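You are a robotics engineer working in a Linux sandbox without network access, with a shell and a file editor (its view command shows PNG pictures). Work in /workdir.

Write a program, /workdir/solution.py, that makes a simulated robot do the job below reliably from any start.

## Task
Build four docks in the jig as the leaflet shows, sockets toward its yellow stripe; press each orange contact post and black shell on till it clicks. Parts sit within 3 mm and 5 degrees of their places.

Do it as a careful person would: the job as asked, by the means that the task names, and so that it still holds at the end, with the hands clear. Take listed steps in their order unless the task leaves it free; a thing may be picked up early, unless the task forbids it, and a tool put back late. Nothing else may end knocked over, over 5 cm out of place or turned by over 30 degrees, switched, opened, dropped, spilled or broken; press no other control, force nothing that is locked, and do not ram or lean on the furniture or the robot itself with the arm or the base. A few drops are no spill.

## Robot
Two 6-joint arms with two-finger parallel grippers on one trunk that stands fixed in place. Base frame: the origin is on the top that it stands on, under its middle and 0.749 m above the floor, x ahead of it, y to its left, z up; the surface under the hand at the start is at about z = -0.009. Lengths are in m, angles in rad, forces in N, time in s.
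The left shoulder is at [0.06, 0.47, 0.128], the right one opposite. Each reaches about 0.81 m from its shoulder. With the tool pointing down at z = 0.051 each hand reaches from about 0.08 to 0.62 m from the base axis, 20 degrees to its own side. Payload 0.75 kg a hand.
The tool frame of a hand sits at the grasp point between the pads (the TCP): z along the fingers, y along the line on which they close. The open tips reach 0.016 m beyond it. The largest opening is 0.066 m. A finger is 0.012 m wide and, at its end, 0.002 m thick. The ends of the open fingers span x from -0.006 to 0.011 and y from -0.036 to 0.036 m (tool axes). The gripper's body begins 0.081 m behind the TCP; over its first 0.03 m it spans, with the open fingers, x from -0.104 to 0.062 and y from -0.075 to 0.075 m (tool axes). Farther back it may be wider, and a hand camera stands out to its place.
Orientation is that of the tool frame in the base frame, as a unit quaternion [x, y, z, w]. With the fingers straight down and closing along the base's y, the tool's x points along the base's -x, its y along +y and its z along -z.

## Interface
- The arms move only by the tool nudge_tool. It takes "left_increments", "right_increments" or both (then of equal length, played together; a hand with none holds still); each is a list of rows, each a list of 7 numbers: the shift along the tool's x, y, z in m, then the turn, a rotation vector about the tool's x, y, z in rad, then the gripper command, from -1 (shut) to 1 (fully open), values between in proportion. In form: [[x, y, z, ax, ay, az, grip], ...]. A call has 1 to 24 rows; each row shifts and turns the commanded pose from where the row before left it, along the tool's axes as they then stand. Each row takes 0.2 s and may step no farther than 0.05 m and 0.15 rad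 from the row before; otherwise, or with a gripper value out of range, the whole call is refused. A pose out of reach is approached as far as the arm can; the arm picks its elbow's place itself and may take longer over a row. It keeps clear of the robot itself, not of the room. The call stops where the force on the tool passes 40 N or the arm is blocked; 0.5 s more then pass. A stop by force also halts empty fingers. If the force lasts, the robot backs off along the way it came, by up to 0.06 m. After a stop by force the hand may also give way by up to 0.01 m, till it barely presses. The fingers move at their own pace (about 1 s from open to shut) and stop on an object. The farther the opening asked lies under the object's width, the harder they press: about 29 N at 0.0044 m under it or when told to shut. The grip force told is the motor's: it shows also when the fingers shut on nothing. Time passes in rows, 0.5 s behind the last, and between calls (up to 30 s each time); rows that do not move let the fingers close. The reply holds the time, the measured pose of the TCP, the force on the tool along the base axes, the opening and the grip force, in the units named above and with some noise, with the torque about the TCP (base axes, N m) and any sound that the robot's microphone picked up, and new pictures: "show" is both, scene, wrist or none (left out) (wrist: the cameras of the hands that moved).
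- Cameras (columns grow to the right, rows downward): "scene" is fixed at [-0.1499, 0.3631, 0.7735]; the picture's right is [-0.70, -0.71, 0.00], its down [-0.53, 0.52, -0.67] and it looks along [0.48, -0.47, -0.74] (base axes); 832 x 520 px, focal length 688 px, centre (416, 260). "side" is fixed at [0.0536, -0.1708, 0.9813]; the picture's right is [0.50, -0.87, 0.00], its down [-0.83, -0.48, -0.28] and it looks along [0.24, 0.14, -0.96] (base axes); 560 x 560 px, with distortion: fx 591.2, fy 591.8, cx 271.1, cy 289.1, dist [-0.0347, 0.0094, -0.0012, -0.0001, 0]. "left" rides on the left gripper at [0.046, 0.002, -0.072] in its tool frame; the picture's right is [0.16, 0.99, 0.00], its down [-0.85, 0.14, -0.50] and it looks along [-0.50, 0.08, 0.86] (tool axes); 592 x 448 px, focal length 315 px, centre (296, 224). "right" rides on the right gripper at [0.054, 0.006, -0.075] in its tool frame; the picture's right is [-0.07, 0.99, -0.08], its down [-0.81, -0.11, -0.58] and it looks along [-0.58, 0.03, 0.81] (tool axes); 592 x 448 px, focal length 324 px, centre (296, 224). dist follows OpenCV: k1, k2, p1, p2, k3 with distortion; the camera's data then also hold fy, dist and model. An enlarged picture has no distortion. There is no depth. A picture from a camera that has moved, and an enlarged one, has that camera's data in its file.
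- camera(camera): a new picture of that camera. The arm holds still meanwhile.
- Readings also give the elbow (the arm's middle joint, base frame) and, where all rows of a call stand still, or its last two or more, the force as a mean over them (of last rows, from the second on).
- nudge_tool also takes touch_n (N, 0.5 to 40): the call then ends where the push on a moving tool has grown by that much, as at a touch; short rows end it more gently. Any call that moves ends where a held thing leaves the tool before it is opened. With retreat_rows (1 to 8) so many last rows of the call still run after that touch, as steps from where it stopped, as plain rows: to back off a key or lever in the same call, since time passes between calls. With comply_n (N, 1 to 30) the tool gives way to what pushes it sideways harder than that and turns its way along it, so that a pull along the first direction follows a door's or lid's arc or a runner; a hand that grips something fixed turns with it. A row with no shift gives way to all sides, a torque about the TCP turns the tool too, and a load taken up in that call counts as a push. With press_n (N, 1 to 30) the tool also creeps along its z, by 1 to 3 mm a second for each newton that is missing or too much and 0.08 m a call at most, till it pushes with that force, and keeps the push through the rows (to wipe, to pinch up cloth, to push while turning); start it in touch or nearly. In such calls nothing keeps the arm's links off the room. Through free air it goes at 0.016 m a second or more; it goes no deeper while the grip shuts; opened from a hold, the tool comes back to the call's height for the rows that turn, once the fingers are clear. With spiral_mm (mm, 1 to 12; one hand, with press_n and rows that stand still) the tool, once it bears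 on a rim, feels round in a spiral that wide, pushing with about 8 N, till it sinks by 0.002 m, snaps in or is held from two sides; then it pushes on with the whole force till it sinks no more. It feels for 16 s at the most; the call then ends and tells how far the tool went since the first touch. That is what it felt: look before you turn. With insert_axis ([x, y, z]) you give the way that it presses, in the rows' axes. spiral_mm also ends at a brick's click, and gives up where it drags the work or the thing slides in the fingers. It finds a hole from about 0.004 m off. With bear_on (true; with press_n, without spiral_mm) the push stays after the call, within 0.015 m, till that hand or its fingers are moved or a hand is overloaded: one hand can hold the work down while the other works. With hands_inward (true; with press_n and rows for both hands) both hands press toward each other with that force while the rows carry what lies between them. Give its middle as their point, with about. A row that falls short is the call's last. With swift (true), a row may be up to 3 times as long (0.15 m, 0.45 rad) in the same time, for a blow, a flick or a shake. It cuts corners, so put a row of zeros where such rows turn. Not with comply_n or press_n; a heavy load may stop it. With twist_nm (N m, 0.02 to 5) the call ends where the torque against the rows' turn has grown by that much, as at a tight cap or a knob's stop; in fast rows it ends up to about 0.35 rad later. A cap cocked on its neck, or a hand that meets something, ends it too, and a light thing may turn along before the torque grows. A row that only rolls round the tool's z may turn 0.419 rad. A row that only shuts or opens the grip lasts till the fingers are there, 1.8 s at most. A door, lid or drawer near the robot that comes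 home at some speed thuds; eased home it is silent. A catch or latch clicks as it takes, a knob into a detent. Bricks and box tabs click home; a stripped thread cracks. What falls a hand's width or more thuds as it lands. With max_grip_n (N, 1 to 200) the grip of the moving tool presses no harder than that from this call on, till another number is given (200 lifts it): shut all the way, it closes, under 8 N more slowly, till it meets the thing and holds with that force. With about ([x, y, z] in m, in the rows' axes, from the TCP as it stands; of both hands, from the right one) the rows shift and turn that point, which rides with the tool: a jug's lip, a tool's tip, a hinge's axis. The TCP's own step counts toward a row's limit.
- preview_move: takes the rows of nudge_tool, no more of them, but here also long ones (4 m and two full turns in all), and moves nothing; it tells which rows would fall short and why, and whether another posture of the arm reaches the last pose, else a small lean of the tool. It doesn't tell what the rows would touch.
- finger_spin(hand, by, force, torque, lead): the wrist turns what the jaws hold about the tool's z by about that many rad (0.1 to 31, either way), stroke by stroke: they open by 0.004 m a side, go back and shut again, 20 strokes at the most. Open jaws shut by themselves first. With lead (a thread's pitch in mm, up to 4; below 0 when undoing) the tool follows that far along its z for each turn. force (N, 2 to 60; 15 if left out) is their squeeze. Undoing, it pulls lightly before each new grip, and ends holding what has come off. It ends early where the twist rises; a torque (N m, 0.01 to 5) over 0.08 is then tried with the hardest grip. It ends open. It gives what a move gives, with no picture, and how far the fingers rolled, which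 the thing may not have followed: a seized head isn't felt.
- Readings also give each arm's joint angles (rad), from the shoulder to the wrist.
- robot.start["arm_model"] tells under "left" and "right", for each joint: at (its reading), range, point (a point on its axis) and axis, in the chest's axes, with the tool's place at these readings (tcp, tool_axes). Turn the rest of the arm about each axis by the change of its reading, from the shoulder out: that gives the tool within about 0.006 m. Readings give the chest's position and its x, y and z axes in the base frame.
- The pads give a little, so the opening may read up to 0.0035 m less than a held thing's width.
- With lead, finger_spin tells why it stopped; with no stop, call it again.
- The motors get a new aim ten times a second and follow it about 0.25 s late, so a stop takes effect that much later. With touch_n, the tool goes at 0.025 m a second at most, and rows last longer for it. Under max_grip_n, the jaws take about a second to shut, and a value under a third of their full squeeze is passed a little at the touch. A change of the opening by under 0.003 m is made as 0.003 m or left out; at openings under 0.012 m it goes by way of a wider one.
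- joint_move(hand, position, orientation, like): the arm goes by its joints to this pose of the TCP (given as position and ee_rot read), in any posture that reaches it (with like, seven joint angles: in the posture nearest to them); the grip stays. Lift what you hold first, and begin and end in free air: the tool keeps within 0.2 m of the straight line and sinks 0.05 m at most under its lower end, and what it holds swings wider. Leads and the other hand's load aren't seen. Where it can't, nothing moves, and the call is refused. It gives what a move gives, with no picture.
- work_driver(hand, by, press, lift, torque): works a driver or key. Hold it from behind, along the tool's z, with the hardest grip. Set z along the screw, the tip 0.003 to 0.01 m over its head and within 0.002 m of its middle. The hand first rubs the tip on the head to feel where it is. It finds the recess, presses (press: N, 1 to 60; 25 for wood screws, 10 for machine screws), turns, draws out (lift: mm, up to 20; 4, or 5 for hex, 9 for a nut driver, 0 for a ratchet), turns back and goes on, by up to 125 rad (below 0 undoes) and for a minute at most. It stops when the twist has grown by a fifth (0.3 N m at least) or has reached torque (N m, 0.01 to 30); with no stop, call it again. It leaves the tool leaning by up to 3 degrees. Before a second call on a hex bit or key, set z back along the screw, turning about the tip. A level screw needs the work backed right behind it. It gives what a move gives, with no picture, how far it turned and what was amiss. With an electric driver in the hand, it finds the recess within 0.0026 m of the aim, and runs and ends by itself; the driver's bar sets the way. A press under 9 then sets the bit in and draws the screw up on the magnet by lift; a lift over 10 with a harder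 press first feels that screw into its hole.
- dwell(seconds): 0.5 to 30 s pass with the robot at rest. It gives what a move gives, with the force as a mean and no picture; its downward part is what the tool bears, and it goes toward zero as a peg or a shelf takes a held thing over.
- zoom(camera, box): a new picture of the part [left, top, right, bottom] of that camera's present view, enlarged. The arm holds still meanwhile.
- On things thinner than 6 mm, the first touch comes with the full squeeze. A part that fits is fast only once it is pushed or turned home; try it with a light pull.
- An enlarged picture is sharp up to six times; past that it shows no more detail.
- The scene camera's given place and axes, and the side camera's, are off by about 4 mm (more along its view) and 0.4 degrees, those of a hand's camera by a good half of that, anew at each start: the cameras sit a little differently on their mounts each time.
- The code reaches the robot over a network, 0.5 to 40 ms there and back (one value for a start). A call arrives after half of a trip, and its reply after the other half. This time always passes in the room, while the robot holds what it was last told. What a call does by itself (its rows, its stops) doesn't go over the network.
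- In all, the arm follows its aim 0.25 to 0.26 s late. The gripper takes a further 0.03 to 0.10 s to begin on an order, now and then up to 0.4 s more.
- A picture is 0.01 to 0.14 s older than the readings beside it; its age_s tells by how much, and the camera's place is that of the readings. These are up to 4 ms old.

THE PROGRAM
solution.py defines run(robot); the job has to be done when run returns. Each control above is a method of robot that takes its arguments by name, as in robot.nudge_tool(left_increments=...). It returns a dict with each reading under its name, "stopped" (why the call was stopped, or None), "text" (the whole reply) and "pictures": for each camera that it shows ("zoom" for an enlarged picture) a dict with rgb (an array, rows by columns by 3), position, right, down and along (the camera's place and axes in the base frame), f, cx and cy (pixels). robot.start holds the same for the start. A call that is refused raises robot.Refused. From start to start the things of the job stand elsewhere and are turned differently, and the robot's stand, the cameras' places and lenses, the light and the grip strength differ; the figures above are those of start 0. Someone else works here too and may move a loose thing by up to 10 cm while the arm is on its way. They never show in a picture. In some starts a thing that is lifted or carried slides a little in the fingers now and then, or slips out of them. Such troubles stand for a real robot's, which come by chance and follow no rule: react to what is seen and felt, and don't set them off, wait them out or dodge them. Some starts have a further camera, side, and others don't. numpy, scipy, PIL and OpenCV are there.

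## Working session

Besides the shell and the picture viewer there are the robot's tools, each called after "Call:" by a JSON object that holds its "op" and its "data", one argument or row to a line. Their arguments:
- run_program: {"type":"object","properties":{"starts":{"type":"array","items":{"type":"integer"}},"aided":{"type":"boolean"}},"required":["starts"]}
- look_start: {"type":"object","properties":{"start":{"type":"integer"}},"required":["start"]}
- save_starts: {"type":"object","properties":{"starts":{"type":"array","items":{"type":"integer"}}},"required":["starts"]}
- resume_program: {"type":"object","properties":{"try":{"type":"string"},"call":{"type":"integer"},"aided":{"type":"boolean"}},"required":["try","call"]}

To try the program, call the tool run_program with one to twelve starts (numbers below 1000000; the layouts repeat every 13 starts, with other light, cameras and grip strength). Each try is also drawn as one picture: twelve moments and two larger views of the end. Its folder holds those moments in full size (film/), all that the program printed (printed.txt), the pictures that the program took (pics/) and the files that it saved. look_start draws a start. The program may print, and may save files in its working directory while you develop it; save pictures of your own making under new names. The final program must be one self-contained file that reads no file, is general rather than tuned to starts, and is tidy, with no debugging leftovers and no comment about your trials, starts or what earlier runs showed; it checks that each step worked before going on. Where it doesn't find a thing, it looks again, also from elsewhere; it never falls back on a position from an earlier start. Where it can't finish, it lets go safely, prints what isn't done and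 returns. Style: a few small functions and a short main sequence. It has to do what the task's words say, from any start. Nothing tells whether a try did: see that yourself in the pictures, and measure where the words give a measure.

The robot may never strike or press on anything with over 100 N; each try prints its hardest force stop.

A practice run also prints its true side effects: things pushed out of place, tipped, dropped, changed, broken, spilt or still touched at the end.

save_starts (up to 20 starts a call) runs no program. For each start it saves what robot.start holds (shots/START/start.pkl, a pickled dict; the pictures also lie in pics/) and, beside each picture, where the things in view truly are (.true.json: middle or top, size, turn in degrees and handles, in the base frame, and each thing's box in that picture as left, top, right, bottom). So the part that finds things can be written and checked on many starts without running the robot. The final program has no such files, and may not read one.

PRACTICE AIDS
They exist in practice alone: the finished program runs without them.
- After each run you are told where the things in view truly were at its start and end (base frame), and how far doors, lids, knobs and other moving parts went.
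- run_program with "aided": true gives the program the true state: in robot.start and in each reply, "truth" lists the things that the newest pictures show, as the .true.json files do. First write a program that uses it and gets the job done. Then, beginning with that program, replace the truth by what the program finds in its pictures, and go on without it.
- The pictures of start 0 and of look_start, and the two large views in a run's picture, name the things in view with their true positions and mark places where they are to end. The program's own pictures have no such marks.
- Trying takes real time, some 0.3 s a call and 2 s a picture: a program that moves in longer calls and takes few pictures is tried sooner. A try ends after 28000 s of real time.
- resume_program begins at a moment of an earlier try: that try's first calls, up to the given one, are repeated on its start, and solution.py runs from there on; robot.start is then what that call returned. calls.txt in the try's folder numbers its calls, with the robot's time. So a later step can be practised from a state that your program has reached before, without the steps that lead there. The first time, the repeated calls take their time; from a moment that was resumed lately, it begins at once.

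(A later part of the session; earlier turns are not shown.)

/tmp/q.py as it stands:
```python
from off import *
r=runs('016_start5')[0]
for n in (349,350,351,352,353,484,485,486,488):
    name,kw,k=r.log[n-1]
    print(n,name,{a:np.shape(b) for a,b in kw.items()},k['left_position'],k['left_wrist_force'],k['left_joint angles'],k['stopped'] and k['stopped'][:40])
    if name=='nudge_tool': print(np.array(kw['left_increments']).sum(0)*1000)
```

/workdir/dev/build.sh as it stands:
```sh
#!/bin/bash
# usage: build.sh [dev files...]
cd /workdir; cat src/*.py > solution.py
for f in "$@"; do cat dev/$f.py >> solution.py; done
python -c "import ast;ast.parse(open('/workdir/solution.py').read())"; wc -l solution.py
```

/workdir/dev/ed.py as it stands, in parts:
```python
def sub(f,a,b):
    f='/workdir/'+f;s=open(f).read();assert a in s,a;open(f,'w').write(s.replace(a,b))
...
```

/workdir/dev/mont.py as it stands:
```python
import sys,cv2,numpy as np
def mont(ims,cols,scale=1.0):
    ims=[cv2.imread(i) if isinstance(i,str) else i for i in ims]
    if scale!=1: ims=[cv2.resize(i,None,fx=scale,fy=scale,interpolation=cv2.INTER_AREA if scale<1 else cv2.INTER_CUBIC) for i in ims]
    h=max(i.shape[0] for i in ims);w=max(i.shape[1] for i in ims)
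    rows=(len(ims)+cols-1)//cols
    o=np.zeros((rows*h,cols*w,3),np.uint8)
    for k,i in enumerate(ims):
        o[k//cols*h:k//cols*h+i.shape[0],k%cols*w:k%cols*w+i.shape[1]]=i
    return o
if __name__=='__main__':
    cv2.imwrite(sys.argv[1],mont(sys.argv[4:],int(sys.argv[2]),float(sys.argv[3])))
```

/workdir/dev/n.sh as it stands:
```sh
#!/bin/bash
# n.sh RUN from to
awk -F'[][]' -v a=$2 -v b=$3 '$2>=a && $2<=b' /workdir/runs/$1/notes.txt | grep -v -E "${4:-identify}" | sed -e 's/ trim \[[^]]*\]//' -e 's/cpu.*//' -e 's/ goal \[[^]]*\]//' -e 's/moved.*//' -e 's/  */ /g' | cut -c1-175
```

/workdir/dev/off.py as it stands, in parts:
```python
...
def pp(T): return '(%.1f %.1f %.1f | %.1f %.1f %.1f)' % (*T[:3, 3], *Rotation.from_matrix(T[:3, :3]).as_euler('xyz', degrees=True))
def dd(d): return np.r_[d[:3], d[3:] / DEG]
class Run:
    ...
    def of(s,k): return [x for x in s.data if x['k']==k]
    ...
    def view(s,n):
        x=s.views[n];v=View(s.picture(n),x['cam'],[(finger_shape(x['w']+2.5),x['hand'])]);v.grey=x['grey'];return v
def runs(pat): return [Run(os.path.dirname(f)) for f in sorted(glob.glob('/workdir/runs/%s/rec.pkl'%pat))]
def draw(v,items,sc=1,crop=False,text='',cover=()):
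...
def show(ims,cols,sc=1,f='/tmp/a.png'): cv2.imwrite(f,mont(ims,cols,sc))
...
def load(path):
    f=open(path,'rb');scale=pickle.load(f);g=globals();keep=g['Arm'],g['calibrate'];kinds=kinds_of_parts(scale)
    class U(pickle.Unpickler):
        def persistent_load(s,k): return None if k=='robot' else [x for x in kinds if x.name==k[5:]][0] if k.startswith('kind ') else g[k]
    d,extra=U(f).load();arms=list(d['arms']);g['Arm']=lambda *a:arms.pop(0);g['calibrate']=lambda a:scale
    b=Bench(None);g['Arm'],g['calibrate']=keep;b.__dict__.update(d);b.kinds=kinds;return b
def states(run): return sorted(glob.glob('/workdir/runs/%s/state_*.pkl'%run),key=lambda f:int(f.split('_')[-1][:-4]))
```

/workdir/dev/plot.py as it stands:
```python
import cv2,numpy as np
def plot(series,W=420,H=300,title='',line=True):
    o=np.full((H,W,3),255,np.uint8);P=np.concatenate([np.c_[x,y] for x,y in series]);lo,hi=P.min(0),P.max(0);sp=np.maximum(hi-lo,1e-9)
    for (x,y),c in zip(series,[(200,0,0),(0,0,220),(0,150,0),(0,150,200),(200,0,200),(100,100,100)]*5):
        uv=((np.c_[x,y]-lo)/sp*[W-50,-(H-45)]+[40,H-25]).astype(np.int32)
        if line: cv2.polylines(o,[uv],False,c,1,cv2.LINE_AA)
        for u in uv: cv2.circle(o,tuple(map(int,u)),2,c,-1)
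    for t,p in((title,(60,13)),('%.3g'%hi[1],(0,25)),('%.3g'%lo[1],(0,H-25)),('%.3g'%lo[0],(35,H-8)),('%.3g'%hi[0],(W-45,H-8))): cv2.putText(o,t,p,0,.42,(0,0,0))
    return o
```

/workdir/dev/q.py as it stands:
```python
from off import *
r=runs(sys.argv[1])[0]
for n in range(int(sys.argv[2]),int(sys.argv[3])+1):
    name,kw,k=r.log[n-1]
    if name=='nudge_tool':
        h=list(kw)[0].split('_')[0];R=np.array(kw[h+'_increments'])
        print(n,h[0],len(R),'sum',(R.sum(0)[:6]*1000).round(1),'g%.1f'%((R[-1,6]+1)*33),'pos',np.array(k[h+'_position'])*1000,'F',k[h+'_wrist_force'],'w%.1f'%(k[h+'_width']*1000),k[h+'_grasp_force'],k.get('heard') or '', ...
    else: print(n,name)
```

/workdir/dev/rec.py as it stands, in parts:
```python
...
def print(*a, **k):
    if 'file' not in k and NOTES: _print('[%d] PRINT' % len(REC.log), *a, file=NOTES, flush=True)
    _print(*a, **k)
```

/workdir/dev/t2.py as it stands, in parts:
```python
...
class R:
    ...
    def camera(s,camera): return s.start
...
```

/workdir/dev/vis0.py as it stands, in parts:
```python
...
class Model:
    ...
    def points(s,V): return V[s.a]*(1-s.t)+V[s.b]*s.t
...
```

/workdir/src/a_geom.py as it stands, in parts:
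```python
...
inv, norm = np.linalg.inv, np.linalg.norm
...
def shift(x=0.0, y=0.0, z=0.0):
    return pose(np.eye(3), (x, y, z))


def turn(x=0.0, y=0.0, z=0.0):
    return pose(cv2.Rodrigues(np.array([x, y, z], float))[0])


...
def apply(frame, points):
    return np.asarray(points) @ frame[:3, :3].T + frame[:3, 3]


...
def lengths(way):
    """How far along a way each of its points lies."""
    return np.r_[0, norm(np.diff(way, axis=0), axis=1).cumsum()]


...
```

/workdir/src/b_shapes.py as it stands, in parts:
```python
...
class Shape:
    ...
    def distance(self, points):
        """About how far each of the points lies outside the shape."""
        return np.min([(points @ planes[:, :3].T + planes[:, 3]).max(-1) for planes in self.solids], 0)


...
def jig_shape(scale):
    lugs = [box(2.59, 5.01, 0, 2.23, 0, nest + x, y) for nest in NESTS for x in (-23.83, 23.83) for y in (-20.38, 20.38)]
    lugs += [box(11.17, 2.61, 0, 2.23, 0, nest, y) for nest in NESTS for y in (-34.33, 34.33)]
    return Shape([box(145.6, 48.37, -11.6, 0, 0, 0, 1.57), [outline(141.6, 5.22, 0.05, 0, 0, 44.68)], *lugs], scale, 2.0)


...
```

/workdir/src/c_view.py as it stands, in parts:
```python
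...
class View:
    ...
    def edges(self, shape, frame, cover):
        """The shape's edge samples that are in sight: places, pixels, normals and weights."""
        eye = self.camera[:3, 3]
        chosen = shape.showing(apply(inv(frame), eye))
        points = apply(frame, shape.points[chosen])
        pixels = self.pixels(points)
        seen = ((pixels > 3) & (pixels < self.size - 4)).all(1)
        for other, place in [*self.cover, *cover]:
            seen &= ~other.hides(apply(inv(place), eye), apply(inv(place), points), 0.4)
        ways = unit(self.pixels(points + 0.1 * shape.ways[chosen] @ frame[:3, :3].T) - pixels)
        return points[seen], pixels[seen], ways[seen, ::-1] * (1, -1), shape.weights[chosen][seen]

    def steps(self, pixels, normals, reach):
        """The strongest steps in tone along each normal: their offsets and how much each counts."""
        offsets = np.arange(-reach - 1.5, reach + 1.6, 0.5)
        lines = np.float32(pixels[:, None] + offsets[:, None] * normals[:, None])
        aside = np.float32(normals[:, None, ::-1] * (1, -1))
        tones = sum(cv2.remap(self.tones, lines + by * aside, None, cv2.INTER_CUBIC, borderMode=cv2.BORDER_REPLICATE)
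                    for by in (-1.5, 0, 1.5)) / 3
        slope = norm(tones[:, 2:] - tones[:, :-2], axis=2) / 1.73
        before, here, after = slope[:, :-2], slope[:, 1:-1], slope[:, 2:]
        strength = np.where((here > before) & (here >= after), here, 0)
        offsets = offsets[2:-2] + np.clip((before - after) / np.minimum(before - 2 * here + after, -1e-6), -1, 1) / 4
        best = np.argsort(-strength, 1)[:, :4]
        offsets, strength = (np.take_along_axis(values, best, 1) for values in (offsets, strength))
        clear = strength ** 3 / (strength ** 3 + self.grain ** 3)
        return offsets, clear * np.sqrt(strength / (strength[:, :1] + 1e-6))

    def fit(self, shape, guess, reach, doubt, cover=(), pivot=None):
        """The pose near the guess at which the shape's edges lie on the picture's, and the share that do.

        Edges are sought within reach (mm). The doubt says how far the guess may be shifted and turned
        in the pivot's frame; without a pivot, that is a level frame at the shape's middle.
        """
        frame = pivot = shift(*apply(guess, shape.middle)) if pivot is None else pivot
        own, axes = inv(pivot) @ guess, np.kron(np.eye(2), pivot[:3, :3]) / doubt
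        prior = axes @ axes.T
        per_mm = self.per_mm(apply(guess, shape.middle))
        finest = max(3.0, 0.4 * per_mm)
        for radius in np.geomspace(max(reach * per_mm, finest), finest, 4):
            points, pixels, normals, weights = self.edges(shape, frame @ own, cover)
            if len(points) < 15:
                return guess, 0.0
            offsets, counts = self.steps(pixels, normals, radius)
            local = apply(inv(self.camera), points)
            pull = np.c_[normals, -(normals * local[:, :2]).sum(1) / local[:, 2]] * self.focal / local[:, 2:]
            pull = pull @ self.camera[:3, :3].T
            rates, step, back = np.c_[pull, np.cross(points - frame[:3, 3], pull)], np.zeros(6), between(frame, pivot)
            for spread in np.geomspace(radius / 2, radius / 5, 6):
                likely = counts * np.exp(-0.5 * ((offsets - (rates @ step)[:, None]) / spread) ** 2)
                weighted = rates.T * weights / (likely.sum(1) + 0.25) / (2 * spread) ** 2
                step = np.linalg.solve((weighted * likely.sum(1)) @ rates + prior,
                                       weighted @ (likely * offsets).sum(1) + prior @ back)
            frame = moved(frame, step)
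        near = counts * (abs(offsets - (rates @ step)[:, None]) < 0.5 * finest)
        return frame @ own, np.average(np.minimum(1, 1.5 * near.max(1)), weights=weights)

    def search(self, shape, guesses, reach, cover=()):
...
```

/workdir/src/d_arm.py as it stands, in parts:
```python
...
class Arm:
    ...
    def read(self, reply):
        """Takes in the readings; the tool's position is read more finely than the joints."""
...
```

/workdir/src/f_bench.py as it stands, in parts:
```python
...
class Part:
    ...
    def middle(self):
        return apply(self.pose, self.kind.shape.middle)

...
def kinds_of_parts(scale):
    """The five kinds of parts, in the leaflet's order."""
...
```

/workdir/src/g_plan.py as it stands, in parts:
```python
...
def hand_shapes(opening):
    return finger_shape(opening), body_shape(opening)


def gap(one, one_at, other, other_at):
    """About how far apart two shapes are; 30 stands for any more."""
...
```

View /tmp/a.png

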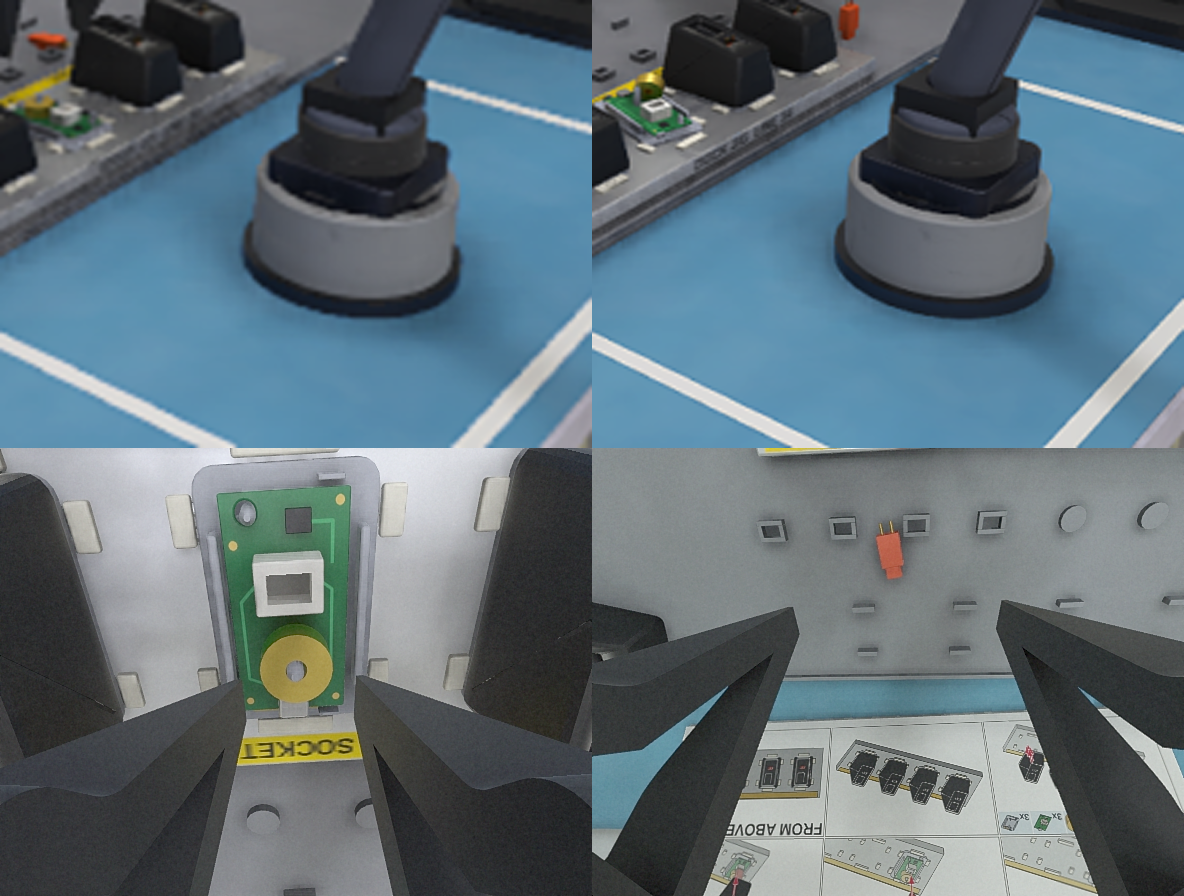

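```bash
cd /workdir; cat > solution.py <<'E'
import pickle, numpy as np
def run(robot):
    log = pickle.load(open('/workdir/runs/022_start9/rec.pkl','rb'))['log']; last=None
    for n,(name,kw,_) in enumerate(log,1):
        if n<=956: continue
        if name in('zoom','camera'):
            r=robot.camera(camera='scene')
            t=[(x['name'][:5],np.round(np.array(x.get('middle',x.get('top')))*1e3).astype(int).tolist()) for x in r['truth']]
            t=[x for x in t if abs(x[1][1])<30 and abs(x[1][0]-200)<40]
            if t!=last: print(n,t)
            last=t
        else: getattr(robot,name)(**kw)
E
python - <<'E'
import json,glob
print(str(json.load(open(sorted(glob.glob('/workdir/shots/*/pics/*scene.true.json'))[0])))[:500])
E
```

```text
{'time_s': 0.0, 'things': [{'name': 'base plate', 'centre': [0.25, 0.165, 0.006], 'size': [0.041, 0.062, 0.019], 'yaw': -108.0, 'tilt': 0, 'foot_top_z': [-0.003, 0.016], 'box': [279, 400, 325, 452]}, {'name': 'circuit board', 'centre': [0.41, 0.063, 0.008], 'size': [0.028, 0.054, 0.01], 'yaw': -83.0, 'tilt': 0, 'foot_top_z': [0.003, 0.013], 'box': [269, 291, 308, 322]}, {'name': 'ring weight', 'centre': [0.33, 0.122, 0.0], 'size': [0.018, 0.018, 0.008], 'yaw': -154.0, 'tilt': 0, 'foot_top_z': [-
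```

```bash
cd /workdir; cat > solution.py <<'E'
import pickle, numpy as np
def run(robot):
    log = pickle.load(open('/workdir/runs/022_start9/rec.pkl','rb'))['log']; last=None
    for n,(name,kw,_) in enumerate(log,1):
        if n<=956: continue
        if name in('zoom','camera'):
            r=robot.camera(camera='scene'); T=r['truth']; T=T['things'] if isinstance(T,dict) else T
            t=[(x['name'][:5],np.round(np.array(x['centre'])*1e3).astype(int).tolist(),x['yaw']) for x in T if 'centre' in x]
            t=[x for x in t if abs(x[1][1])<30 and abs(x[1][0]-200)<40]
            if t!=last: print(n,t)
            last=t
        else: getattr(robot,name)(**kw)
E
```

```text
(no output)
```

Call:
{"op": "resume_program", "data": {
  "try": "022_start9",
  "call": 956,
  "aided": true
}}

```text
start 9: the program ran to its end; ended at 2485 s after 165 calls; force stops 0; side effects: none; picture: runs/023_start9/film.png
truly, at the start (base frame, m): base plate middle [0.219, 0.169, 0.007], turned 31.0 degrees; circuit board middle [0.351, 0.068, 0.009], turned -90.0 degrees; ring weight middle [0.294, 0.103, 0.001], turned 60.0 degrees; base plate middle [0.22, 0.258, 0.007], turned -97.0 degrees; circuit board middle [0.344, 0.004, 0.009], turned -56.0 degrees; ring weight middle [0.283, 0.074, 0.005], turned -90.0 degrees; base plate middle [0.311, 0.161, 0.007], turned 119.0 degrees; circuit board middle [0.35, -0.069, 0.009], turned -90.0 degrees; ring weight middle [0.283, 0.031, 0.005], turned -90.0 degrees; base plate middle [0.319, 0.265, 0.007], turned -83.0 degrees; circuit board middle [0.362, -0.142, 0.009], turned 59.0 degrees; ring weight middle [0.286, -0.028, 0.001], turned 46.0 degrees; contact post middle [0.295, -0.117,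 0.002], turned -82.0 degrees; dock shell middle [0.214, -0.247, 0.018], turned 86.0 degrees; contact post middle [0.298, -0.091, 0.002], turned 158.0 degrees; dock shell middle [0.212, -0.324, 0.018], turned -8.0 degrees
truly, at the end (base frame, m): base plate middle [0.194, -0.14, 0.02], turned -90.0 degrees; circuit board middle [0.199, -0.003, 0.023], turned -104.0 degrees; ring weight middle [0.206, -0.07, 0.021], turned 112.0 degrees; base plate middle [0.196, 0.072, 0.02], turned -90.0 degrees; circuit board middle [0.197, 0.072, 0.021], turned -89.0 degrees; ring weight middle [0.206, 0.072, 0.021], turned -110.0 degrees; base plate middle [0.198, -0.003, 0.022], turned -103.0 degrees; circuit board middle [0.197, -0.07, 0.021], turned -91.0 degrees; ring weight middle [0.205, -0.139, 0.021], turned -24.0 degrees; base plate middle [0.196, -0.069, 0.02], turned -90.0 degrees; circuit board middle [0.195, -0.14, 0.021], turned -90.0 degrees; ring weight middle [0.2, -0.016, 0.025], turned -44.0 degrees; contact post middle [0.196, -0.224, 0.013], turned -90.0 degrees; dock shell middle [0.196, 0.072, 0.034], turned -90.0 degrees; contact post middle [0.187, -0.07, 0.036], turned 90.0 degrees; dock shell middle [0.196, -0.069, 0.034], turned -90.0 degrees
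959 [('circu', [197, 1, 21], -90.0), ('base ', [196, 2, 20], -90.0), ('ring ', [207, 2, 21], 125.0)]
985 [('circu', [199, -3, 23], -104.0), ('base ', [199, -3, 22], -103.0), ('ring ', [200, -16, 25], -44.0)]
1109 [('circu', [199, -3, 23], -104.0), ('base ', [198, -3, 22], -103.0), ('ring ', [200, -16, 25], -44.0)]
```

```bash
cd /workdir/dev; ./build.sh rec; ./n.sh 022_start4 995 1013 'identify|jig' | cut -c1-150; python q.py 022_start4 1011 1013 | cut -c1-140; echo; ./n.sh 022_start7 362 380 'identify|jig' | cut -c1-150;  python q.py 022_start7 378 380 | cut -c1-140; echo;  ./n.sh 022_start10 1085 1105 'identify|jig' | cut -c1-150; python q.py 022_start10 1103 1105 | cut -c1-140
```

```text
1507 solution.py
[1005] PLAN post 1 14.44 right (215.4 -58.6 -8.5 | 90.0 -0.0 -163.7) grip (0.0 0.0 17.0 | 0.0 -48.0 -90.0) to (190.7 0.0 -13.7 | 0.0 0.0 180.0) spare 
[1009] grip 27.2 got 28.2 (207.7 -22.5 17.8 | -1.2 42.7 105.3)
[1010] track post (216.2 -59.3 -8.2 | 90.1 -0.4 -163.8) 0.90 
[1012] track post (216.3 -58.9 -8.2 | 90.2 -0.6 -163.2) 0.91 
[1013] PRINT Nest 2: the right arm stopped: stopped in row 7 (right hand): the force on the tool passed its limit at 50 N (the readings are from after
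1011 r 11 sum [ 1.5 -0.7 19.  -3.6  3.6 -8.7] g27.2 pos [ 128.7 -208.4   31.9] F [3.6, 0.8, 36.0] w27.4 0.9  
1012 zoom
1013 r 12 sum [ -0.7  -1.3  15.7  10.9   1.2 -11.9] g27.2 pos [ 127.8 -208.2   33.3] F [0.6, -1.1, 9.6] w27.0 0.3  stopped in row 7 (right h

[362] push 0 F(-1 3 5) [0.21 -0.09 0.27|0.0 -0.0 -0.0] 
[363] grip 46.2 got 46.4 (-108.5 -0.1 16.9 | -0.2 0.4 -90.4)
[364] CHECKPOINT plate nest 1 [4, 4, 4, 4, 4]
[364] PLAN plate 1 1.98 left (-203.1 33.8 -14.1 | 0.0 0.0 -156.2) grip (0.0 0.0 4.1 | 0.0 0.0 90.0) to (-36.1 0.0 0.0 | 0.0 0.0 0.0) spare 14 
[369] PLAN plate 1 1.97 left (-202.6 33.8 -14.1 | 0.0 -0.0 -156.2) grip (0.0 0.0 4.1 | 0.0 0.0 90.0) to (-36.1 0.0 0.0 | 0.0 0.0 0.0) spare 14 
[373] grip 50.9 got 51.0 (-203.9 31.3 22.3 | -0.7 -0.2 -66.7)
[374] track plate (-202.9 35.1 -15.5 | 0.1 -0.0 -156.3) 0.95 
[377] track plate (-203.1 35.1 -15.2 | 0.2 -0.1 -156.3) 0.93 
[379] grip 0.0 got 41.6 (-203.3 34.0 -11.6 | -0.2 -0.5 -66.2)
[380] PRINT Nest 2: the left arm stopped: stopped in row 2 (left hand): the force on the tool passed its limit at 40 N (the readings are from after th
378 l 11 sum [  2.2  -2.7  25.   15.4  -8.9 -17.7] g50.9 pos [257.1 233.5  19.5] F [0.9, -0.9, 2.5] w51.0 0.0  
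379 l 4 sum [ 0.  0.  0.  0. -0. -0.] g0.0 pos [256.7 234.1  18.9] F [1.1, -2.0, 1.9] w41.6 7.6  
380 l 4 sum [ 0.  0.  0.  0. -0. -0.] g0.0 pos [256.9 233.8  19.5] F [1.8, -1.1, 2.3] w38.6 32.6  stopped in row 2 (left hand): the force on

[1085] push 21 F(7 11 20) [0.59 -4.62 -1.45|-2.2 0.7 -1.0] 
[1086] push 0 F(-0 1 2) [0.33 0.20 0.06|-0.1 0.0 0.0] 
[1087] grip 44.5 got 44.9 (36.6 -11.4 18.5 | -3.9 8.1 -95.3)
[1089] grip 0.0 got 0.0 (36.2 -11.3 60.9 | -3.7 8.0 -95.4)
[1097] push 6 F(2 2 14) [0.78 -0.23 -0.01|-0.3 0.2 -0.4] 
[1098] push 9 F(3 0 17) [1.33 -0.55 -0.33|-0.7 0.3 -0.5] 
[1099] push 12 F(5 2 20) [1.40 -0.82 0.16|-0.7 0.4 -0.7] 
[1100] push 15 F(8 8 21) [0.10 -0.45 -0.04|-0.8 0.6 -0.7] 
[1101] push 18 F(7 9 24) [0.56 -3.09 -0.97|-1.5 0.8 -1.0] 
[1102] push 21 F(9 12 26) [0.38 -1.26 -0.20|-1.1 0.8 -0.7] 
[1103] push 24 F(7 10 31) [1.22 -4.07 -1.21|-1.4 0.5 -0.8] 
[1104] push 27 F(9 15 35) [0.63 -1.38 -0.37|-0.6 0.6 -0.5] 
[1105] PRINT Nest 3: the right arm stopped: stopped in row 3 (right hand): the force on the tool passed its limit at 40 N (the readings are from after
1103 r 4 sum [ -2.    3.1   3.2  -1.3 -22.8  13.9] g0.0 pos [236.9 -46.6  74.7] F [6.6, 9.9, 31.0] w0.0 16.5  
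1104 r 4 sum [ -3.9   4.1   3.7  -7.2 -23.8  11.9] g0.0 pos [235.8 -47.5  74.3] F [9.3, 15.2, 34.6] w0.0 16.7  
1105 r 4 sum [ -2.    3.5   3.5  -4.2 -13.9   8.1] g0.0 pos [235.5 -48.8  75.1] F [-1.9, -4.5, -0.3] w0.0 0.0  stopped in row 3 (right hand)
```

```bash
cd /workdir/dev; ./n.sh 022_start7 1055 1074 'identify|jig' | cut -c1-170; echo; ./n.sh 022_start10 690 754 'identify|jig' | cut -c1-150; echo;  ./n.sh 022_start11 262 290 'jig' | cut -c1-170
```

```text
[1055] track ring (37.0 11.2 7.2 | -0.2 -0.4 -34.6) 0.96 
[1055] inspect [0.83 0.30 0.29|-0.4 -0.2 -4.6]
[1055] CHECKPOINT post nest 2 [4, 4, 4, 4, 4]
[1055] PLAN post 2 23.43 left (-154.8 59.7 -9.8 | 90.0 -0.0 147.7) grip (-0.0 -1.0 16.5 | -90.0 0.0 -16.0) to (-53.2 -89.4 -16.0 | 90.0 -0.0 -32.3) spare 14 
[1060] PLAN post 2 20.89 left (-154.5 60.0 -8.0 | 91.9 -9.8 148.5) grip (0.0 0.0 17.4 | 0.0 48.0 90.0) to (-61.9 -103.2 -20.3 | 0.0 0.0 135.0) spare 14 
[1066] grip 27.6 got 27.5 (-129.8 93.3 13.7 | -13.4 -42.9 -112.1)
[1067] track post (-156.2 58.5 -12.2 | 91.7 -9.7 146.9) 0.75 
[1069] track post (-156.1 58.8 -11.9 | 91.8 -9.7 147.1) 0.70 
[1074] PRINT Nest 3: the fingers did not get round a post; trying again.

[692] miss [0.21 0.23 1.51|0.0 0.4 0.1] sc 0.94 0.82 slid 0.0 F(-2 3 5)
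[694] miss [0.27 0.64 3.05|0.0 0.0 -0.0] sc 0.94 0.81 slid 0.1 F(1 -5 -2)
[697] miss [-0.08 -0.07 4.88|-0.1 0.2 0.0] sc 0.93 0.82 slid 0.0 F(-1 0 -1)
[699] miss [1.01 1.03 1.78|0.2 -0.3 0.1] sc 0.94 0.81 slid 0.0 F(1 -2 6)
[701] miss [1.11 0.33 5.39|0.3 -0.3 -0.0] sc 0.93 0.81 slid 0.0 F(0 1 -3)
[711] miss [0.23 0.33 5.08|0.2 -0.1 -0.1] sc 0.94 0.81 slid 0.1 F(-1 3 -2)
[713] miss [1.58 0.37 1.85|0.0 -0.6 -0.0] sc 0.94 0.82 slid 0.0 F(0 -2 5)
[715] miss [1.32 0.31 4.99|0.1 -0.6 0.0] sc 0.93 0.81 slid 0.0 F(2 -2 -3)
[717] miss [-0.38 0.41 4.82|0.1 -0.2 -0.1] sc 0.95 0.80 slid 0.0 F(0 -2 -0)
[719] miss [-0.32 0.16 4.82|-0.0 -0.2 0.0] sc 0.94 0.81 slid 0.0 F(-1 5 -2)
[721] miss [2.15 0.74 1.86|0.1 -0.8 -0.1] sc 0.95 0.81 slid 0.0 F(1 -2 7)
[723] miss [2.48 0.41 9.44|0.2 -0.3 -0.1] sc 0.94 0.83 slid 0.0 F(-2 3 -3)
[725] miss [0.33 -0.12 5.58|-0.1 0.5 -0.1] sc 0.94 0.82 slid 0.0 F(-1 3 1)
[727] miss [2.36 0.51 1.91|0.1 -0.9 0.0] sc 0.95 0.82 slid 0.0 F(1 -5 9)
[729] miss [0.42 0.93 3.68|0.1 -0.2 0.4] sc 0.95 0.83 slid 0.0 F(-2 4 -2)
[737] miss [0.61 -0.37 4.15|-0.2 -0.2 0.5] sc 0.93 0.82 slid 0.0 F(-1 2 -1)
[742] miss [-0.25 -0.27 4.54|-0.1 0.0 0.5] sc 0.94 0.81 slid 0.0 F(-0 0 0)
[744] miss [0.75 0.03 1.73|0.1 -0.2 -0.0] sc 0.95 0.81 slid 0.0 F(-1 0 8)
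[746] miss [2.39 0.02 6.93|0.1 -0.2 0.1] sc 0.94 0.82 slid 0.0 F(-1 1 -3)
[752] miss [0.15 -0.25 4.19|-0.1 0.1 0.3] sc 0.93 0.81 slid 0.1 F(0 -0 -1)
[754] miss [1.07 -0.03 1.72|0.0 -0.2 -0.2] sc 0.95 0.83 slid 0.0 F(1 -4 13)
[754] PRINT Nest 3: a plate does not go into its seat; trying again.

[265] identify post (75.6 69.4 -12.7 | -0.2 -0.0 -6.0) 0.99 ok
[265] PLAN post 0 4.29 left (75.5 69.5 -12.7 | -0.0 -0.0 -6.0) grip (0.0 0.0 14.8 | 0.0 -8.0 90.0) to (-106.7 -8.5 8.0 | 0.0 0.0 0.0) spare 14 
[267] grip 27.4 got 27.0 (74.6 64.8 43.1 | -0.0 -8.2 83.9)
[268] track post (75.6 69.9 -12.8 | -0.0 -0.0 -6.4) 1.00 
[274] track post (75.2 69.7 -12.7 | -0.0 -0.1 -6.4) 0.99 
[279] grip 0.0 got 13.0 (77.2 69.9 7.5 | -0.6 -8.1 83.8)
[280] grip 0.0 got 12.2 (77.7 70.0 6.5 | -0.7 -8.1 83.8)
[282] held post (78.6 78.8 -7.0 | 20.2 -0.3 -5.1) 0.59 
[282] PRINT Nest 1: a post has slipped; trying again.
[286] held post (76.3 77.1 -0.2 | 21.7 0.1 -5.2) 0.67 
```

```bash
cd /workdir/dev; ./n.sh 022_start10 1060 1085 'identify|jig' | cut -c1-150; ./n.sh 022_start10 1106 1150 'identify|jig' | cut -c1-150; python - <<'E'
from off import *
ims=[]
for run,ns in (('022_start10',(719,721,1078)),('022_start11',(282,)),('022_start4',(1010,1012))):
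    r=runs(run)[0];K={k.name:k.shape for k in kinds_of_parts(r.scale)};K['jig']=jig_shape(r.scale)
    for n in ns:
        n=min(r.views,key=lambda m:abs(m-n));v=r.view(n);it=[(K[d['kind']],v.camera@inv(d.get('cam',v.camera))@d['res'][0]) for d in r.of('track') if d['n']==n]
        ims.append(draw(v,it,.85,text=run+' '+str(n)))
show(ims,3)
b=load([s for s in states('022_start4') if int(s.split('_')[-1][:-4])<1013][-1]);r=runs('022_start4')[0];H=r.views[1012]['hand'];print(pp(H))
f,body=hand_shapes(27);print('lowest',min(apply(H,body.corners),key=lambda c:c[2]))
for p in b.parts:
    g=gap(body,H,p.kind.shape,p.pose)
    if g<30: print(p.kind.name,pp(p.pose),g)
print([gap(body,H,*t) for t in b.fixtures])
b=load(states('022_start8')[-1]);r=runs('022_start8')[0];a=b.arms[1];a.read(r.log[655][2]);H=a.hand;print(pp(H));f,body=hand_shapes(66)
P=apply(inv(a.base)@H,body.points);d=b.robot.distance(P);print(d.min(),body.points[d.argmin()],P[d.argmin()])
E
```

```text
[1060] track shell (196.1 -1.9 -12.4 | 0.3 0.1 50.0) 0.94 
[1062] grip 0.0 got 36.7 (196.0 -2.3 2.7 | -0.3 16.4 -40.2)
[1063] grip 0.0 got 34.7 (196.1 -2.5 2.5 | -0.3 16.3 -40.1)
[1065] held shell (195.3 -3.0 1.3 | 1.1 0.2 50.2) 0.80 
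[1073] miss [-1.67 -0.05 47.72|0.3 0.4 0.1] sc 0.81 0.98 slid 0.2 F(-1 1 3)
[1075] miss [0.40 0.01 27.93|0.1 -0.4 0.2] sc 0.98 0.97 slid 1.3 F(-0 1 2)
[1077] miss [0.04 0.06 9.49|-0.2 -0.2 -0.3] sc 0.99 0.98 slid 0.1 F(1 1 2)
[1079] miss [-0.90 0.40 3.96|3.6 0.2 0.4] sc 0.97 0.97 slid 0.7 F(-3 -3 13)
[1080] push 6 F(3 4 13) [0.46 -1.31 -0.24|-0.5 0.2 -0.5] 
[1081] push 9 F(4 4 16) [0.14 -1.02 -0.29|-0.9 0.7 -0.7] 
[1082] push 12 F(6 5 20) [0.73 -0.90 -0.13|-1.1 0.6 -0.9] 
[1083] push 15 F(10 8 20) [0.76 -0.68 -0.36|-1.3 0.7 -1.0] 
[1084] push 18 F(9 8 24) [0.18 -1.85 0.15|-1.3 0.9 -1.0] 
[1085] push 21 F(7 11 20) [0.59 -4.62 -1.45|-2.2 0.7 -1.0] 
[1106] grip 0.0 got 0.0 (38.0 -11.4 43.9 | -5.1 5.6 -95.7)
[1115] CHECKPOINT shell nest 2 [4, 4, 4, 4, 4]
[1115] PLAN shell 2 9.54 right (36.0 -10.3 4.6 | 7.7 0.2 -3.5) grip (0.0 0.0 15.9 | 0.0 16.0 -90.0) to (34.5 0.0 2.5 | 0.0 0.0 0.0) spare 14 
[1118] PLAN shell 2 10.41 right (35.7 -10.5 4.9 | 7.4 0.5 -3.4) grip (0.0 0.0 15.9 | 0.0 16.0 -90.0) to (34.5 0.0 2.5 | 0.0 0.0 0.0) spare 14 
[1122] grip 52.5 got 52.9 (34.5 -32.0 60.3 | -0.6 23.5 -93.3)
[1123] track shell (35.2 -9.2 5.5 | 7.9 0.4 -3.4) 0.96 
[1126] track shell (35.3 -9.5 5.7 | 7.9 0.3 -3.4) 0.94 
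[1129] grip 0.0 got 36.9 (35.2 -11.8 22.3 | -0.0 24.2 -92.9)
[1130] grip 0.0 got 36.1 (35.2 -11.8 22.4 | -0.0 24.2 -92.9)
[1132] held shell (34.9 -10.9 16.1 | 7.2 0.4 -3.6) 0.95 
[1136] miss [0.37 0.38 46.43|0.4 -0.3 -0.3] sc 0.99 0.99 slid 0.3 F(-1 0 1)
[1138] miss [-0.84 0.01 27.79|0.2 0.0 -0.2] sc 0.97 0.97 slid 0.1 F(-0 0 1)
[1140] miss [0.67 0.44 9.67|0.3 -0.1 0.1] sc 0.99 0.97 slid 0.1 F(1 1 2)
[1142] miss [-0.12 0.12 9.41|0.3 0.1 0.2] sc 0.99 0.97 slid 0.0 F(-0 -2 -1)
[1144] miss [0.36 0.86 1.50|0.3 0.1 0.2] sc 0.98 0.98 slid 0.0 F(-1 -3 5)
[1145] push 6 F(3 5 13) [0.17 -0.88 -0.40|-0.5 0.3 -0.3] 
[1146] push 9 F(6 5 15) [0.42 -0.80 -0.09|-0.9 0.6 -0.6] 
[1147] push 12 F(7 6 18) [0.23 -0.38 -0.31|-0.9 0.7 -0.6] 
[1148] push 15 F(11 12 19) [0.24 0.23 -0.13|-1.2 1.0 -0.8] snap
[1149] push 0 F(1 1 2) [0.25 0.50 -0.11|0.0 0.0 0.1] 
[1150] grip 44.5 got 44.2 (35.7 -1.4 19.4 | -2.5 12.8 -91.9)
(204.2 -35.2 12.0 | 0.4 43.1 105.1)
lowest [190.93 132.33  17.3 ]
shell (105.0 -0.5 2.5 | 0.0 0.0 0.1) 16.919061813554123
[30.0, 30.0, 30.0, np.float64(27.348888260085836)]
(56.1 -116.0 60.7 | -22.9 18.8 -144.6)
-20.738347046299484 [117.    30.   119.42] [ -1.04  -0.28 137.25]
```

View /tmp/a.png

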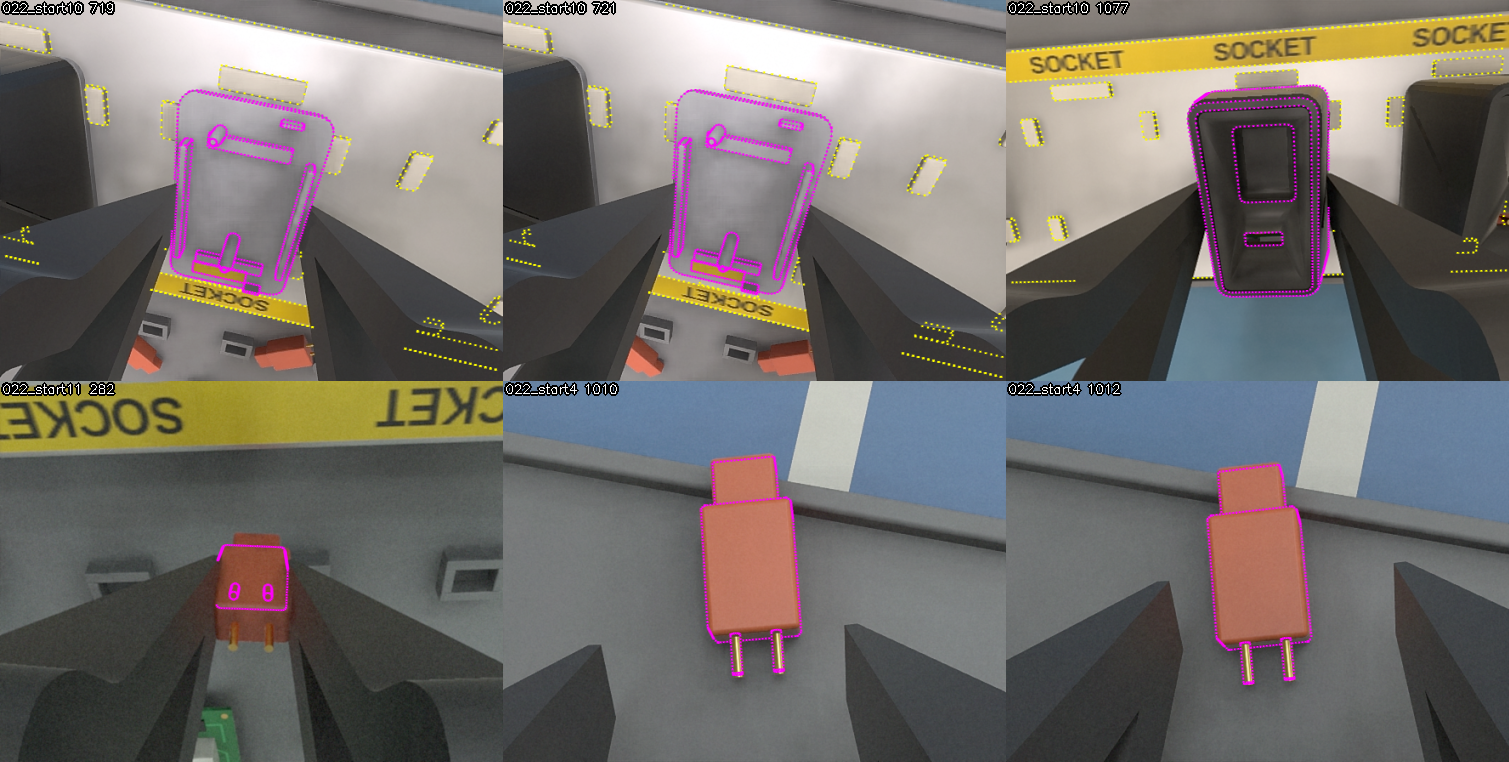

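```bash
cd /workdir/dev; python q.py 022_start11 274 282 | cut -c1-120; grep -E "identify shell|PLAN shell" ../runs/022_start4/notes.txt | tail -7 | cut -c1-100; cat > w2.py <<'E'
from off import *
import collections
for kind in ('plate','board','ring','post','shell'):
    rows=[]
    for r in runs(sys.argv[1]):
        M=[d for d in r.of('miss') if d['kind']==kind];lead={k.name:k.lead for k in kinds_of_parts(1)}[kind] if not rows else lead
        for a,b in zip(M,M[1:]):
            if b['n']==a['n']+2 and a['miss'][2]<lead+4.5 and a['miss'][2]-b['miss'][2]>1.2 and (b['miss'][2]<lead+.3):
                nxt=[l for l in r.log[b['n']-2:b['n']+8]];ck=[i-1 for i,l in enumerate(nxt) if l[2].get('heard')]
                rows.append((r.name,b['n'],dd(a['miss']),dd(b['miss']),ck,r.log[b['n']-2][2][b['h']+'_wrist_force'][2]))
    D=np.array([b[:2]-a[:2] for _,_,a,b,_,_ in rows]);print(kind,len(rows),'drift med',np.median(abs(D),0),'p90',np.percentile(abs(D),90,0))
    if kind in('post','shell'): print(' '.join('%.1f/%.0f/%.0f%s'%(b[2],norm(b[3:5]),f,'c%d'%ck[0] if ck else '') for _,_,a,b,ck,f in sorted(rows,key=lambda x:x[3][2])))
    else: print(' '.join('%.1f'%b[2] for _,_,a,b,ck,f in sorted(rows,key=lambda x:x[3][2])))
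E
python w2.py '02[12]_*'
```

```text
274 zoom
275 l 12 sum [  3.4   2.8  43.8 -37.5  16.3   2.3] g27.4 pos [307.9 -83.9  36.9] F [-3.3, 8.7, -0.1] w27.0 0.0  
276 l 2 sum [ 0.2  0.6 -8.1  0.3 -3.5 -0.2] g27.4 pos [306.9 -81.   32.7] F [3.0, -9.3, 0.2] w27.0 0.1  
277 l 2 sum [-1.4 -1.9 -1.4  9.  -5.  -1. ] g27.4 pos [307.2 -80.6  31.2] F [-1.9, 4.4, -0.9] w27.0 0.0  
278 l 2 sum [ 0.5 -1.  -2.2  5.8  5.  -1.9] g27.4 pos [306.4 -82.3  33.1] F [-2.6, 5.3, -1.7] w27.0 0.0  
279 l 4 sum [ 0.  0.  0.  0. -0. -0.] g0.0 pos [306.6 -83.9  38.5] F [-2.7, 7.9, -2.5] w13.0 6.1  
280 l 4 sum [ 0.  0.  0.  0. -0. -0.] g0.0 pos [306.6 -84.3  37.5] F [3.4, -7.6, 0.5] w12.2 29.8  
281 l 8 sum [ -0.    0.6  -4.4 -10.1   5.5   3.9] g0.0 pos [306.6 -83.7  47. ] F [0.1, -1.1, 0.1] w12.2 29.9  
282 zoom
[834] PLAN shell 2 5.67 right (208.7 90.1 -13.7 | -0.0 -0.0 -10.5) grip (0.0 0.0 15.1 | 0.0 0.0 -90.
[837] PLAN shell 2 8.16 right (302.2 -13.4 -13.7 | -0.0 -0.0 -97.7) grip (0.0 0.0 16.2 | 0.0 16.0 -9
[1004]   identify shell (221.2 28.0 -15.5 | -1.1 -0.2 -10.2) 0.87 ok
[1021]   identify shell (210.4 26.4 -15.8 | -0.9 -0.1 -15.1) 0.97 ok
[1118] PLAN shell 1 5.45 right (210.4 25.7 -13.7 | -0.0 -0.0 -15.1) grip (0.0 0.0 15.1 | 0.0 0.0 -90
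[1122]   identify shell (210.6 25.7 -15.3 | -0.6 -0.0 -15.1) 0.90 ok
[1122] PLAN shell 1 5.46 right (210.6 25.6 -13.7 | -0.0 -0.0 -15.1) grip (0.0 0.0 15.1 | 0.0 0.0 -90
plate 50 drift med [0.46 0.32] p90 [1.25 0.95]
-0.9 -0.9 -0.8 -0.6 -0.6 -0.5 -0.5 -0.5 -0.5 -0.5 -0.4 -0.4 -0.4 -0.3 -0.3 -0.3 -0.3 -0.3 -0.2 -0.2 -0.2 -0.1 -0.1 -0.1 -0.0 -0.0 -0.0 -0.0 0.1 0.1 0.1 0.1 0.2 0.2 0.2 0.3 0.4 0.6 0.6 0.6 1.0 1.2 1.2 1.7 1.7 1.8 1.9 1.9 1.9 2.0
board 44 drift med [0.51 0.37] p90 [1.04 1.27]
-4.7 -1.2 -1.1 -1.0 -1.0 -1.0 -1.0 -1.0 -1.0 -0.9 -0.9 -0.9 -0.9 -0.9 -0.8 -0.8 -0.8 -0.8 -0.8 -0.8 -0.8 -0.7 -0.7 -0.7 -0.7 -0.6 -0.6 -0.6 -0.6 -0.5 -0.5 -0.5 -0.4 -0.3 -0.3 -0.3 0.1 0.3 0.3 0.4 10.5 11.0 11.6 13.0
ring 39 drift med [0.37 0.44] p90 [0.91 0.95]
-8.7 -7.0 -5.9 -5.8 -5.4 -2.1 -1.8 -1.2 -1.0 -0.9 -0.8 -0.8 -0.7 -0.6 -0.5 -0.5 -0.4 -0.4 -0.4 -0.4 -0.4 -0.3 -0.2 -0.2 -0.2 -0.2 -0.2 -0.1 -0.1 -0.1 -0.1 -0.1 -0.0 -0.0 0.0 0.0 0.1 0.2 0.2
post 36 drift med [0.33 0.3 ] p90 [0.65 1.52]
-2.5/5/7c2 -2.0/6/16c1 -0.9/0/7c3 -0.8/1/6c2 -0.3/1/6c2 -0.3/0/7c2 -0.2/1/11c6 0.1/1/4c2 0.1/1/9c2 0.4/1/9c1 0.6/1/2c2 0.7/1/14c3 0.8/0/16c3 1.1/1/10c2 1.1/0/10c4 1.2/2/1c3 1.2/1/7c2 1.2/1/14c3 1.3/0/13c2 1.3/0/15c3 1.5/0/17c3 1.5/0/13c2 1.6/0/18c2 1.6/0/3c4 1.6/0/12c1 1.7/0/10c1 1.7/0/12c2 1.8/0/2c2 1.8/0/10c3 1.9/0/6c3 2.0/0/14c3 2.3/1/14c3 2.4/0/13 2.5/0/16c2 3.6/1/9c2 7.0/1/-0
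shell 39 drift med [0.65 0.44] p90 [1.39 1.07]
0.6/0/8c3 0.7/0/15c2 0.7/0/8c3 0.8/1/10c4 0.9/8/15 0.9/0/11c5 0.9/0/8c3 0.9/0/14c3 1.0/0/9c3 1.0/0/6c4 1.1/0/8c3 1.1/0/5c3 1.1/0/3c3 1.2/0/10c2 1.2/0/5c3 1.3/0/15c4 1.3/0/15c3 1.3/0/9 1.4/0/12c4 1.4/0/5c4 1.4/0/14c4 1.4/0/8c2 1.4/0/17c3 1.5/0/8c3 1.5/2/8c5 1.5/0/2c3 1.5/0/8c4 1.5/0/5c4 1.6/0/12c3 1.8/1/11c4 1.9/0/2c4 1.9/0/3c2 2.9/1/1c4 3.6/0/3 4.0/4/13 4.0/0/8 4.3/0/14 4.5/1/11c7 4.7/1/2
```

```bash
cd /workdir/dev; cat ed.py; cp -r ../src ../src_022; cat > e.py <<'E'
from ed import *
sub('c_view','''        """The shape's edge samples that are in sight: places, pixels, normals and weights."""''','''        """The shape's edge samples that are in sight: places, pixels, normals and lengths."""''')
sub('c_view','''        strength = np.where((here > before) & (here >= after), here, 0)
''','''        shading = cv2.erode(slope, np.ones((1, 15)))[:, 1:-1]
        strength = np.where((here > before) & (here >= after), here - shading, 0)
''')
sub('c_view','''        in the pivot's frame; without a pivot, that is a level frame at the shape's middle.
''','''        in the pivot's frame; without a pivot, that is a level frame at the shape's middle. Edges behind
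        the cover count half.
''')
sub('c_view','''                return guess, 0.0
''','''                return guess, 0.5
''')
sub('c_view','''        return frame @ own, np.average(np.minimum(1, 1.5 * near.max(1)), weights=weights)
''','''        whole = max(weights.sum(), self.edges(shape, frame @ own, ())[3].sum()) if cover else weights.sum()
        return frame @ own, 0.5 + (np.minimum(1, 1.5 * near.max(1)) - 0.5) @ weights / whole
''')
E
python e.py; cat > w3.py <<'E'
from off import *
# rescoring of recorded fits, and of decoys
import collections
out=collections.defaultdict(list)
for r in runs(sys.argv[1]):
    K={k.name:k.shape for k in kinds_of_parts(r.scale)};K['jig']=jig_shape(r.scale);prev=[]
    for d in (r.of('track')+r.of('identify')):
        if d['kind']=='jig' and d['n']%5: continue
        if d['kind']!='jig' and d['n']%2: continue
        v=r.view(d['n']);M=v.camera@inv(d.get('cam',v.camera));S=K[d['kind']];T=M@d['res'][0]
        cov=[(K[k],M@P) for k,P in d.get('parts',[]) if norm((P-d['res'][0])[:3,3])<100]
        tag=d['kind']+' '+('id' if d.get('ok') else 'idNO' if d['k']=='identify' else 'held' if d.get('args',(0,0))[1] else 'track')
        f,s=v.fit(S,T,.7,(5,5,5,.01,.01,.1),cov)
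        f2,s2=v.fit(S,shift(4,4)@T@turn(z=.3),1.5,(1,1,.2,.004,.004,.02),cov)
        out[tag].append((d['res'][1],s,s2))
for k in sorted(out):
    a=np.array(out[k]);print('%-12s %3d old'%(k,len(a)),np.percentile(a[:,0],(0,5,50)),'new',np.percentile(a[:,1],(0,5,50,100)),'decoy',np.percentile(a[:,2],(50,95,100)))
E
time python w3.py '022_*'
```

```text
def sub(f,a,b):
    f='/workdir/'+f;s=open(f).read();assert a in s,a;open(f,'w').write(s.replace(a,b))
def cut(f,a,b,new):
    f='/workdir/'+f;s=open(f).read();i=s.index(a);j=s.index(b,i+1) if b else len(s);open(f,'w').write(s[:i]+new+s[j:])
board held    61 old [0.79 0.88 0.94] new [0.87 0.89 0.94 0.96] decoy [0.38 0.5  0.55]
board id      45 old [0.9  0.94 0.96] new [0.9  0.93 0.96 0.98] decoy [0.35 0.39 0.4 ]
board idNO     1 old [0.59 0.59 0.59] new [0.59 0.59 0.59 0.59] decoy [0.31 0.31 0.31]
board track   45 old [0.88 0.91 0.93] new [0.88 0.91 0.93 0.98] decoy [0.35 0.47 0.57]
jig track    130 old [0.76 0.82 0.94] new [0.48 0.68 0.82 0.99] decoy [0.32 0.39 0.47]
plate held    77 old [0.79 0.82 0.9 ] new [0.82 0.84 0.91 0.97] decoy [0.43 0.56 0.58]
plate id      41 old [0.86 0.87 0.95] new [0.85 0.87 0.95 1.  ] decoy [0.48 0.59 0.61]
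plate idNO     7 old [0.37 0.37 0.48] new [0.37 0.37 0.48 0.74] decoy [0.36 0.45 0.45]
plate track   36 old [0.86 0.9  0.95] new [0.86 0.9  0.95 0.98] decoy [0.39 0.5  0.51]
post held     84 old [0.59 0.81 0.9 ] new [0.59 0.85 0.91 1.  ] decoy [0.45 0.55 0.62]
post id       83 old [0.89 0.92 0.98] new [0.88 0.91 0.98 1.  ] decoy [0.37 0.48 0.62]
post track    55 old [0.9  0.94 0.99] new [0.88 0.94 0.99 1.  ] decoy [0.37 0.44 0.49]
ring held     70 old [0.76 0.79 0.89] new [0.   0.81 0.89 1.  ] decoy [0.37 0.47 0.51]
ring id       75 old [0.93 0.95 0.98] new [0.76 0.94 0.97 1.  ] decoy [0.28 0.36 0.42]
ring track    48 old [0.52 0.63 0.99] new [0.53 0.61 0.99 1.  ] decoy [0.3  0.51 0.53]
shell held   109 old [0.74 0.79 0.9 ] new [0.74 0.81 0.92 0.99] decoy [0.47 0.55 0.57]
shell id      36 old [0.87 0.9  0.96] new [0.87 0.89 0.96 0.99] decoy [0.41 0.48 0.51]
shell track   23 old [0.88 0.89 0.95] new [0.88 0.88 0.95 0.98] decoy [0.39 0.46 0.47]Traceback (most recent call last):
  File "/workdir/dev/e.py", line 2, in <module>
    sub('c_view','''        """The shape's edge samples that are in sight: places, pixels, normals and weights."""''','''        """The shape's edge samples that are in sight: places, pixels, normals and lengths."""''')
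    ~~~^^^^^^^^^^^^^^^^^^^^^^^^^^^^^^^^^^^^^^^^^^^^^^^^^^^^^^^^^^^^^^^^^^^^^^^^^^^^^^^^^^^^^^^^^^^^^^^^^^^^^^^^^^^^^^^^^^^^^^^^^^^^^^^^^^^^^^^^^^^^^^^^^^^^^^^^^^^^^^^^^^^^^^^^^^^^^^^^^^^^^^^^^^^^^^^^^^^^^^^^^^^^^^^^^^^^
  File "/workdir/dev/ed.py", line 2, in sub
    f='/workdir/'+f;s=open(f).read();assert a in s,a;open(f,'w').write(s.replace(a,b))
                      ~~~~^^^
FileNotFoundError: [Errno 2] No such file or directory: '/workdir/c_view'

real	0m44.120s
user	0m43.178s
sys	0m0.932s
```

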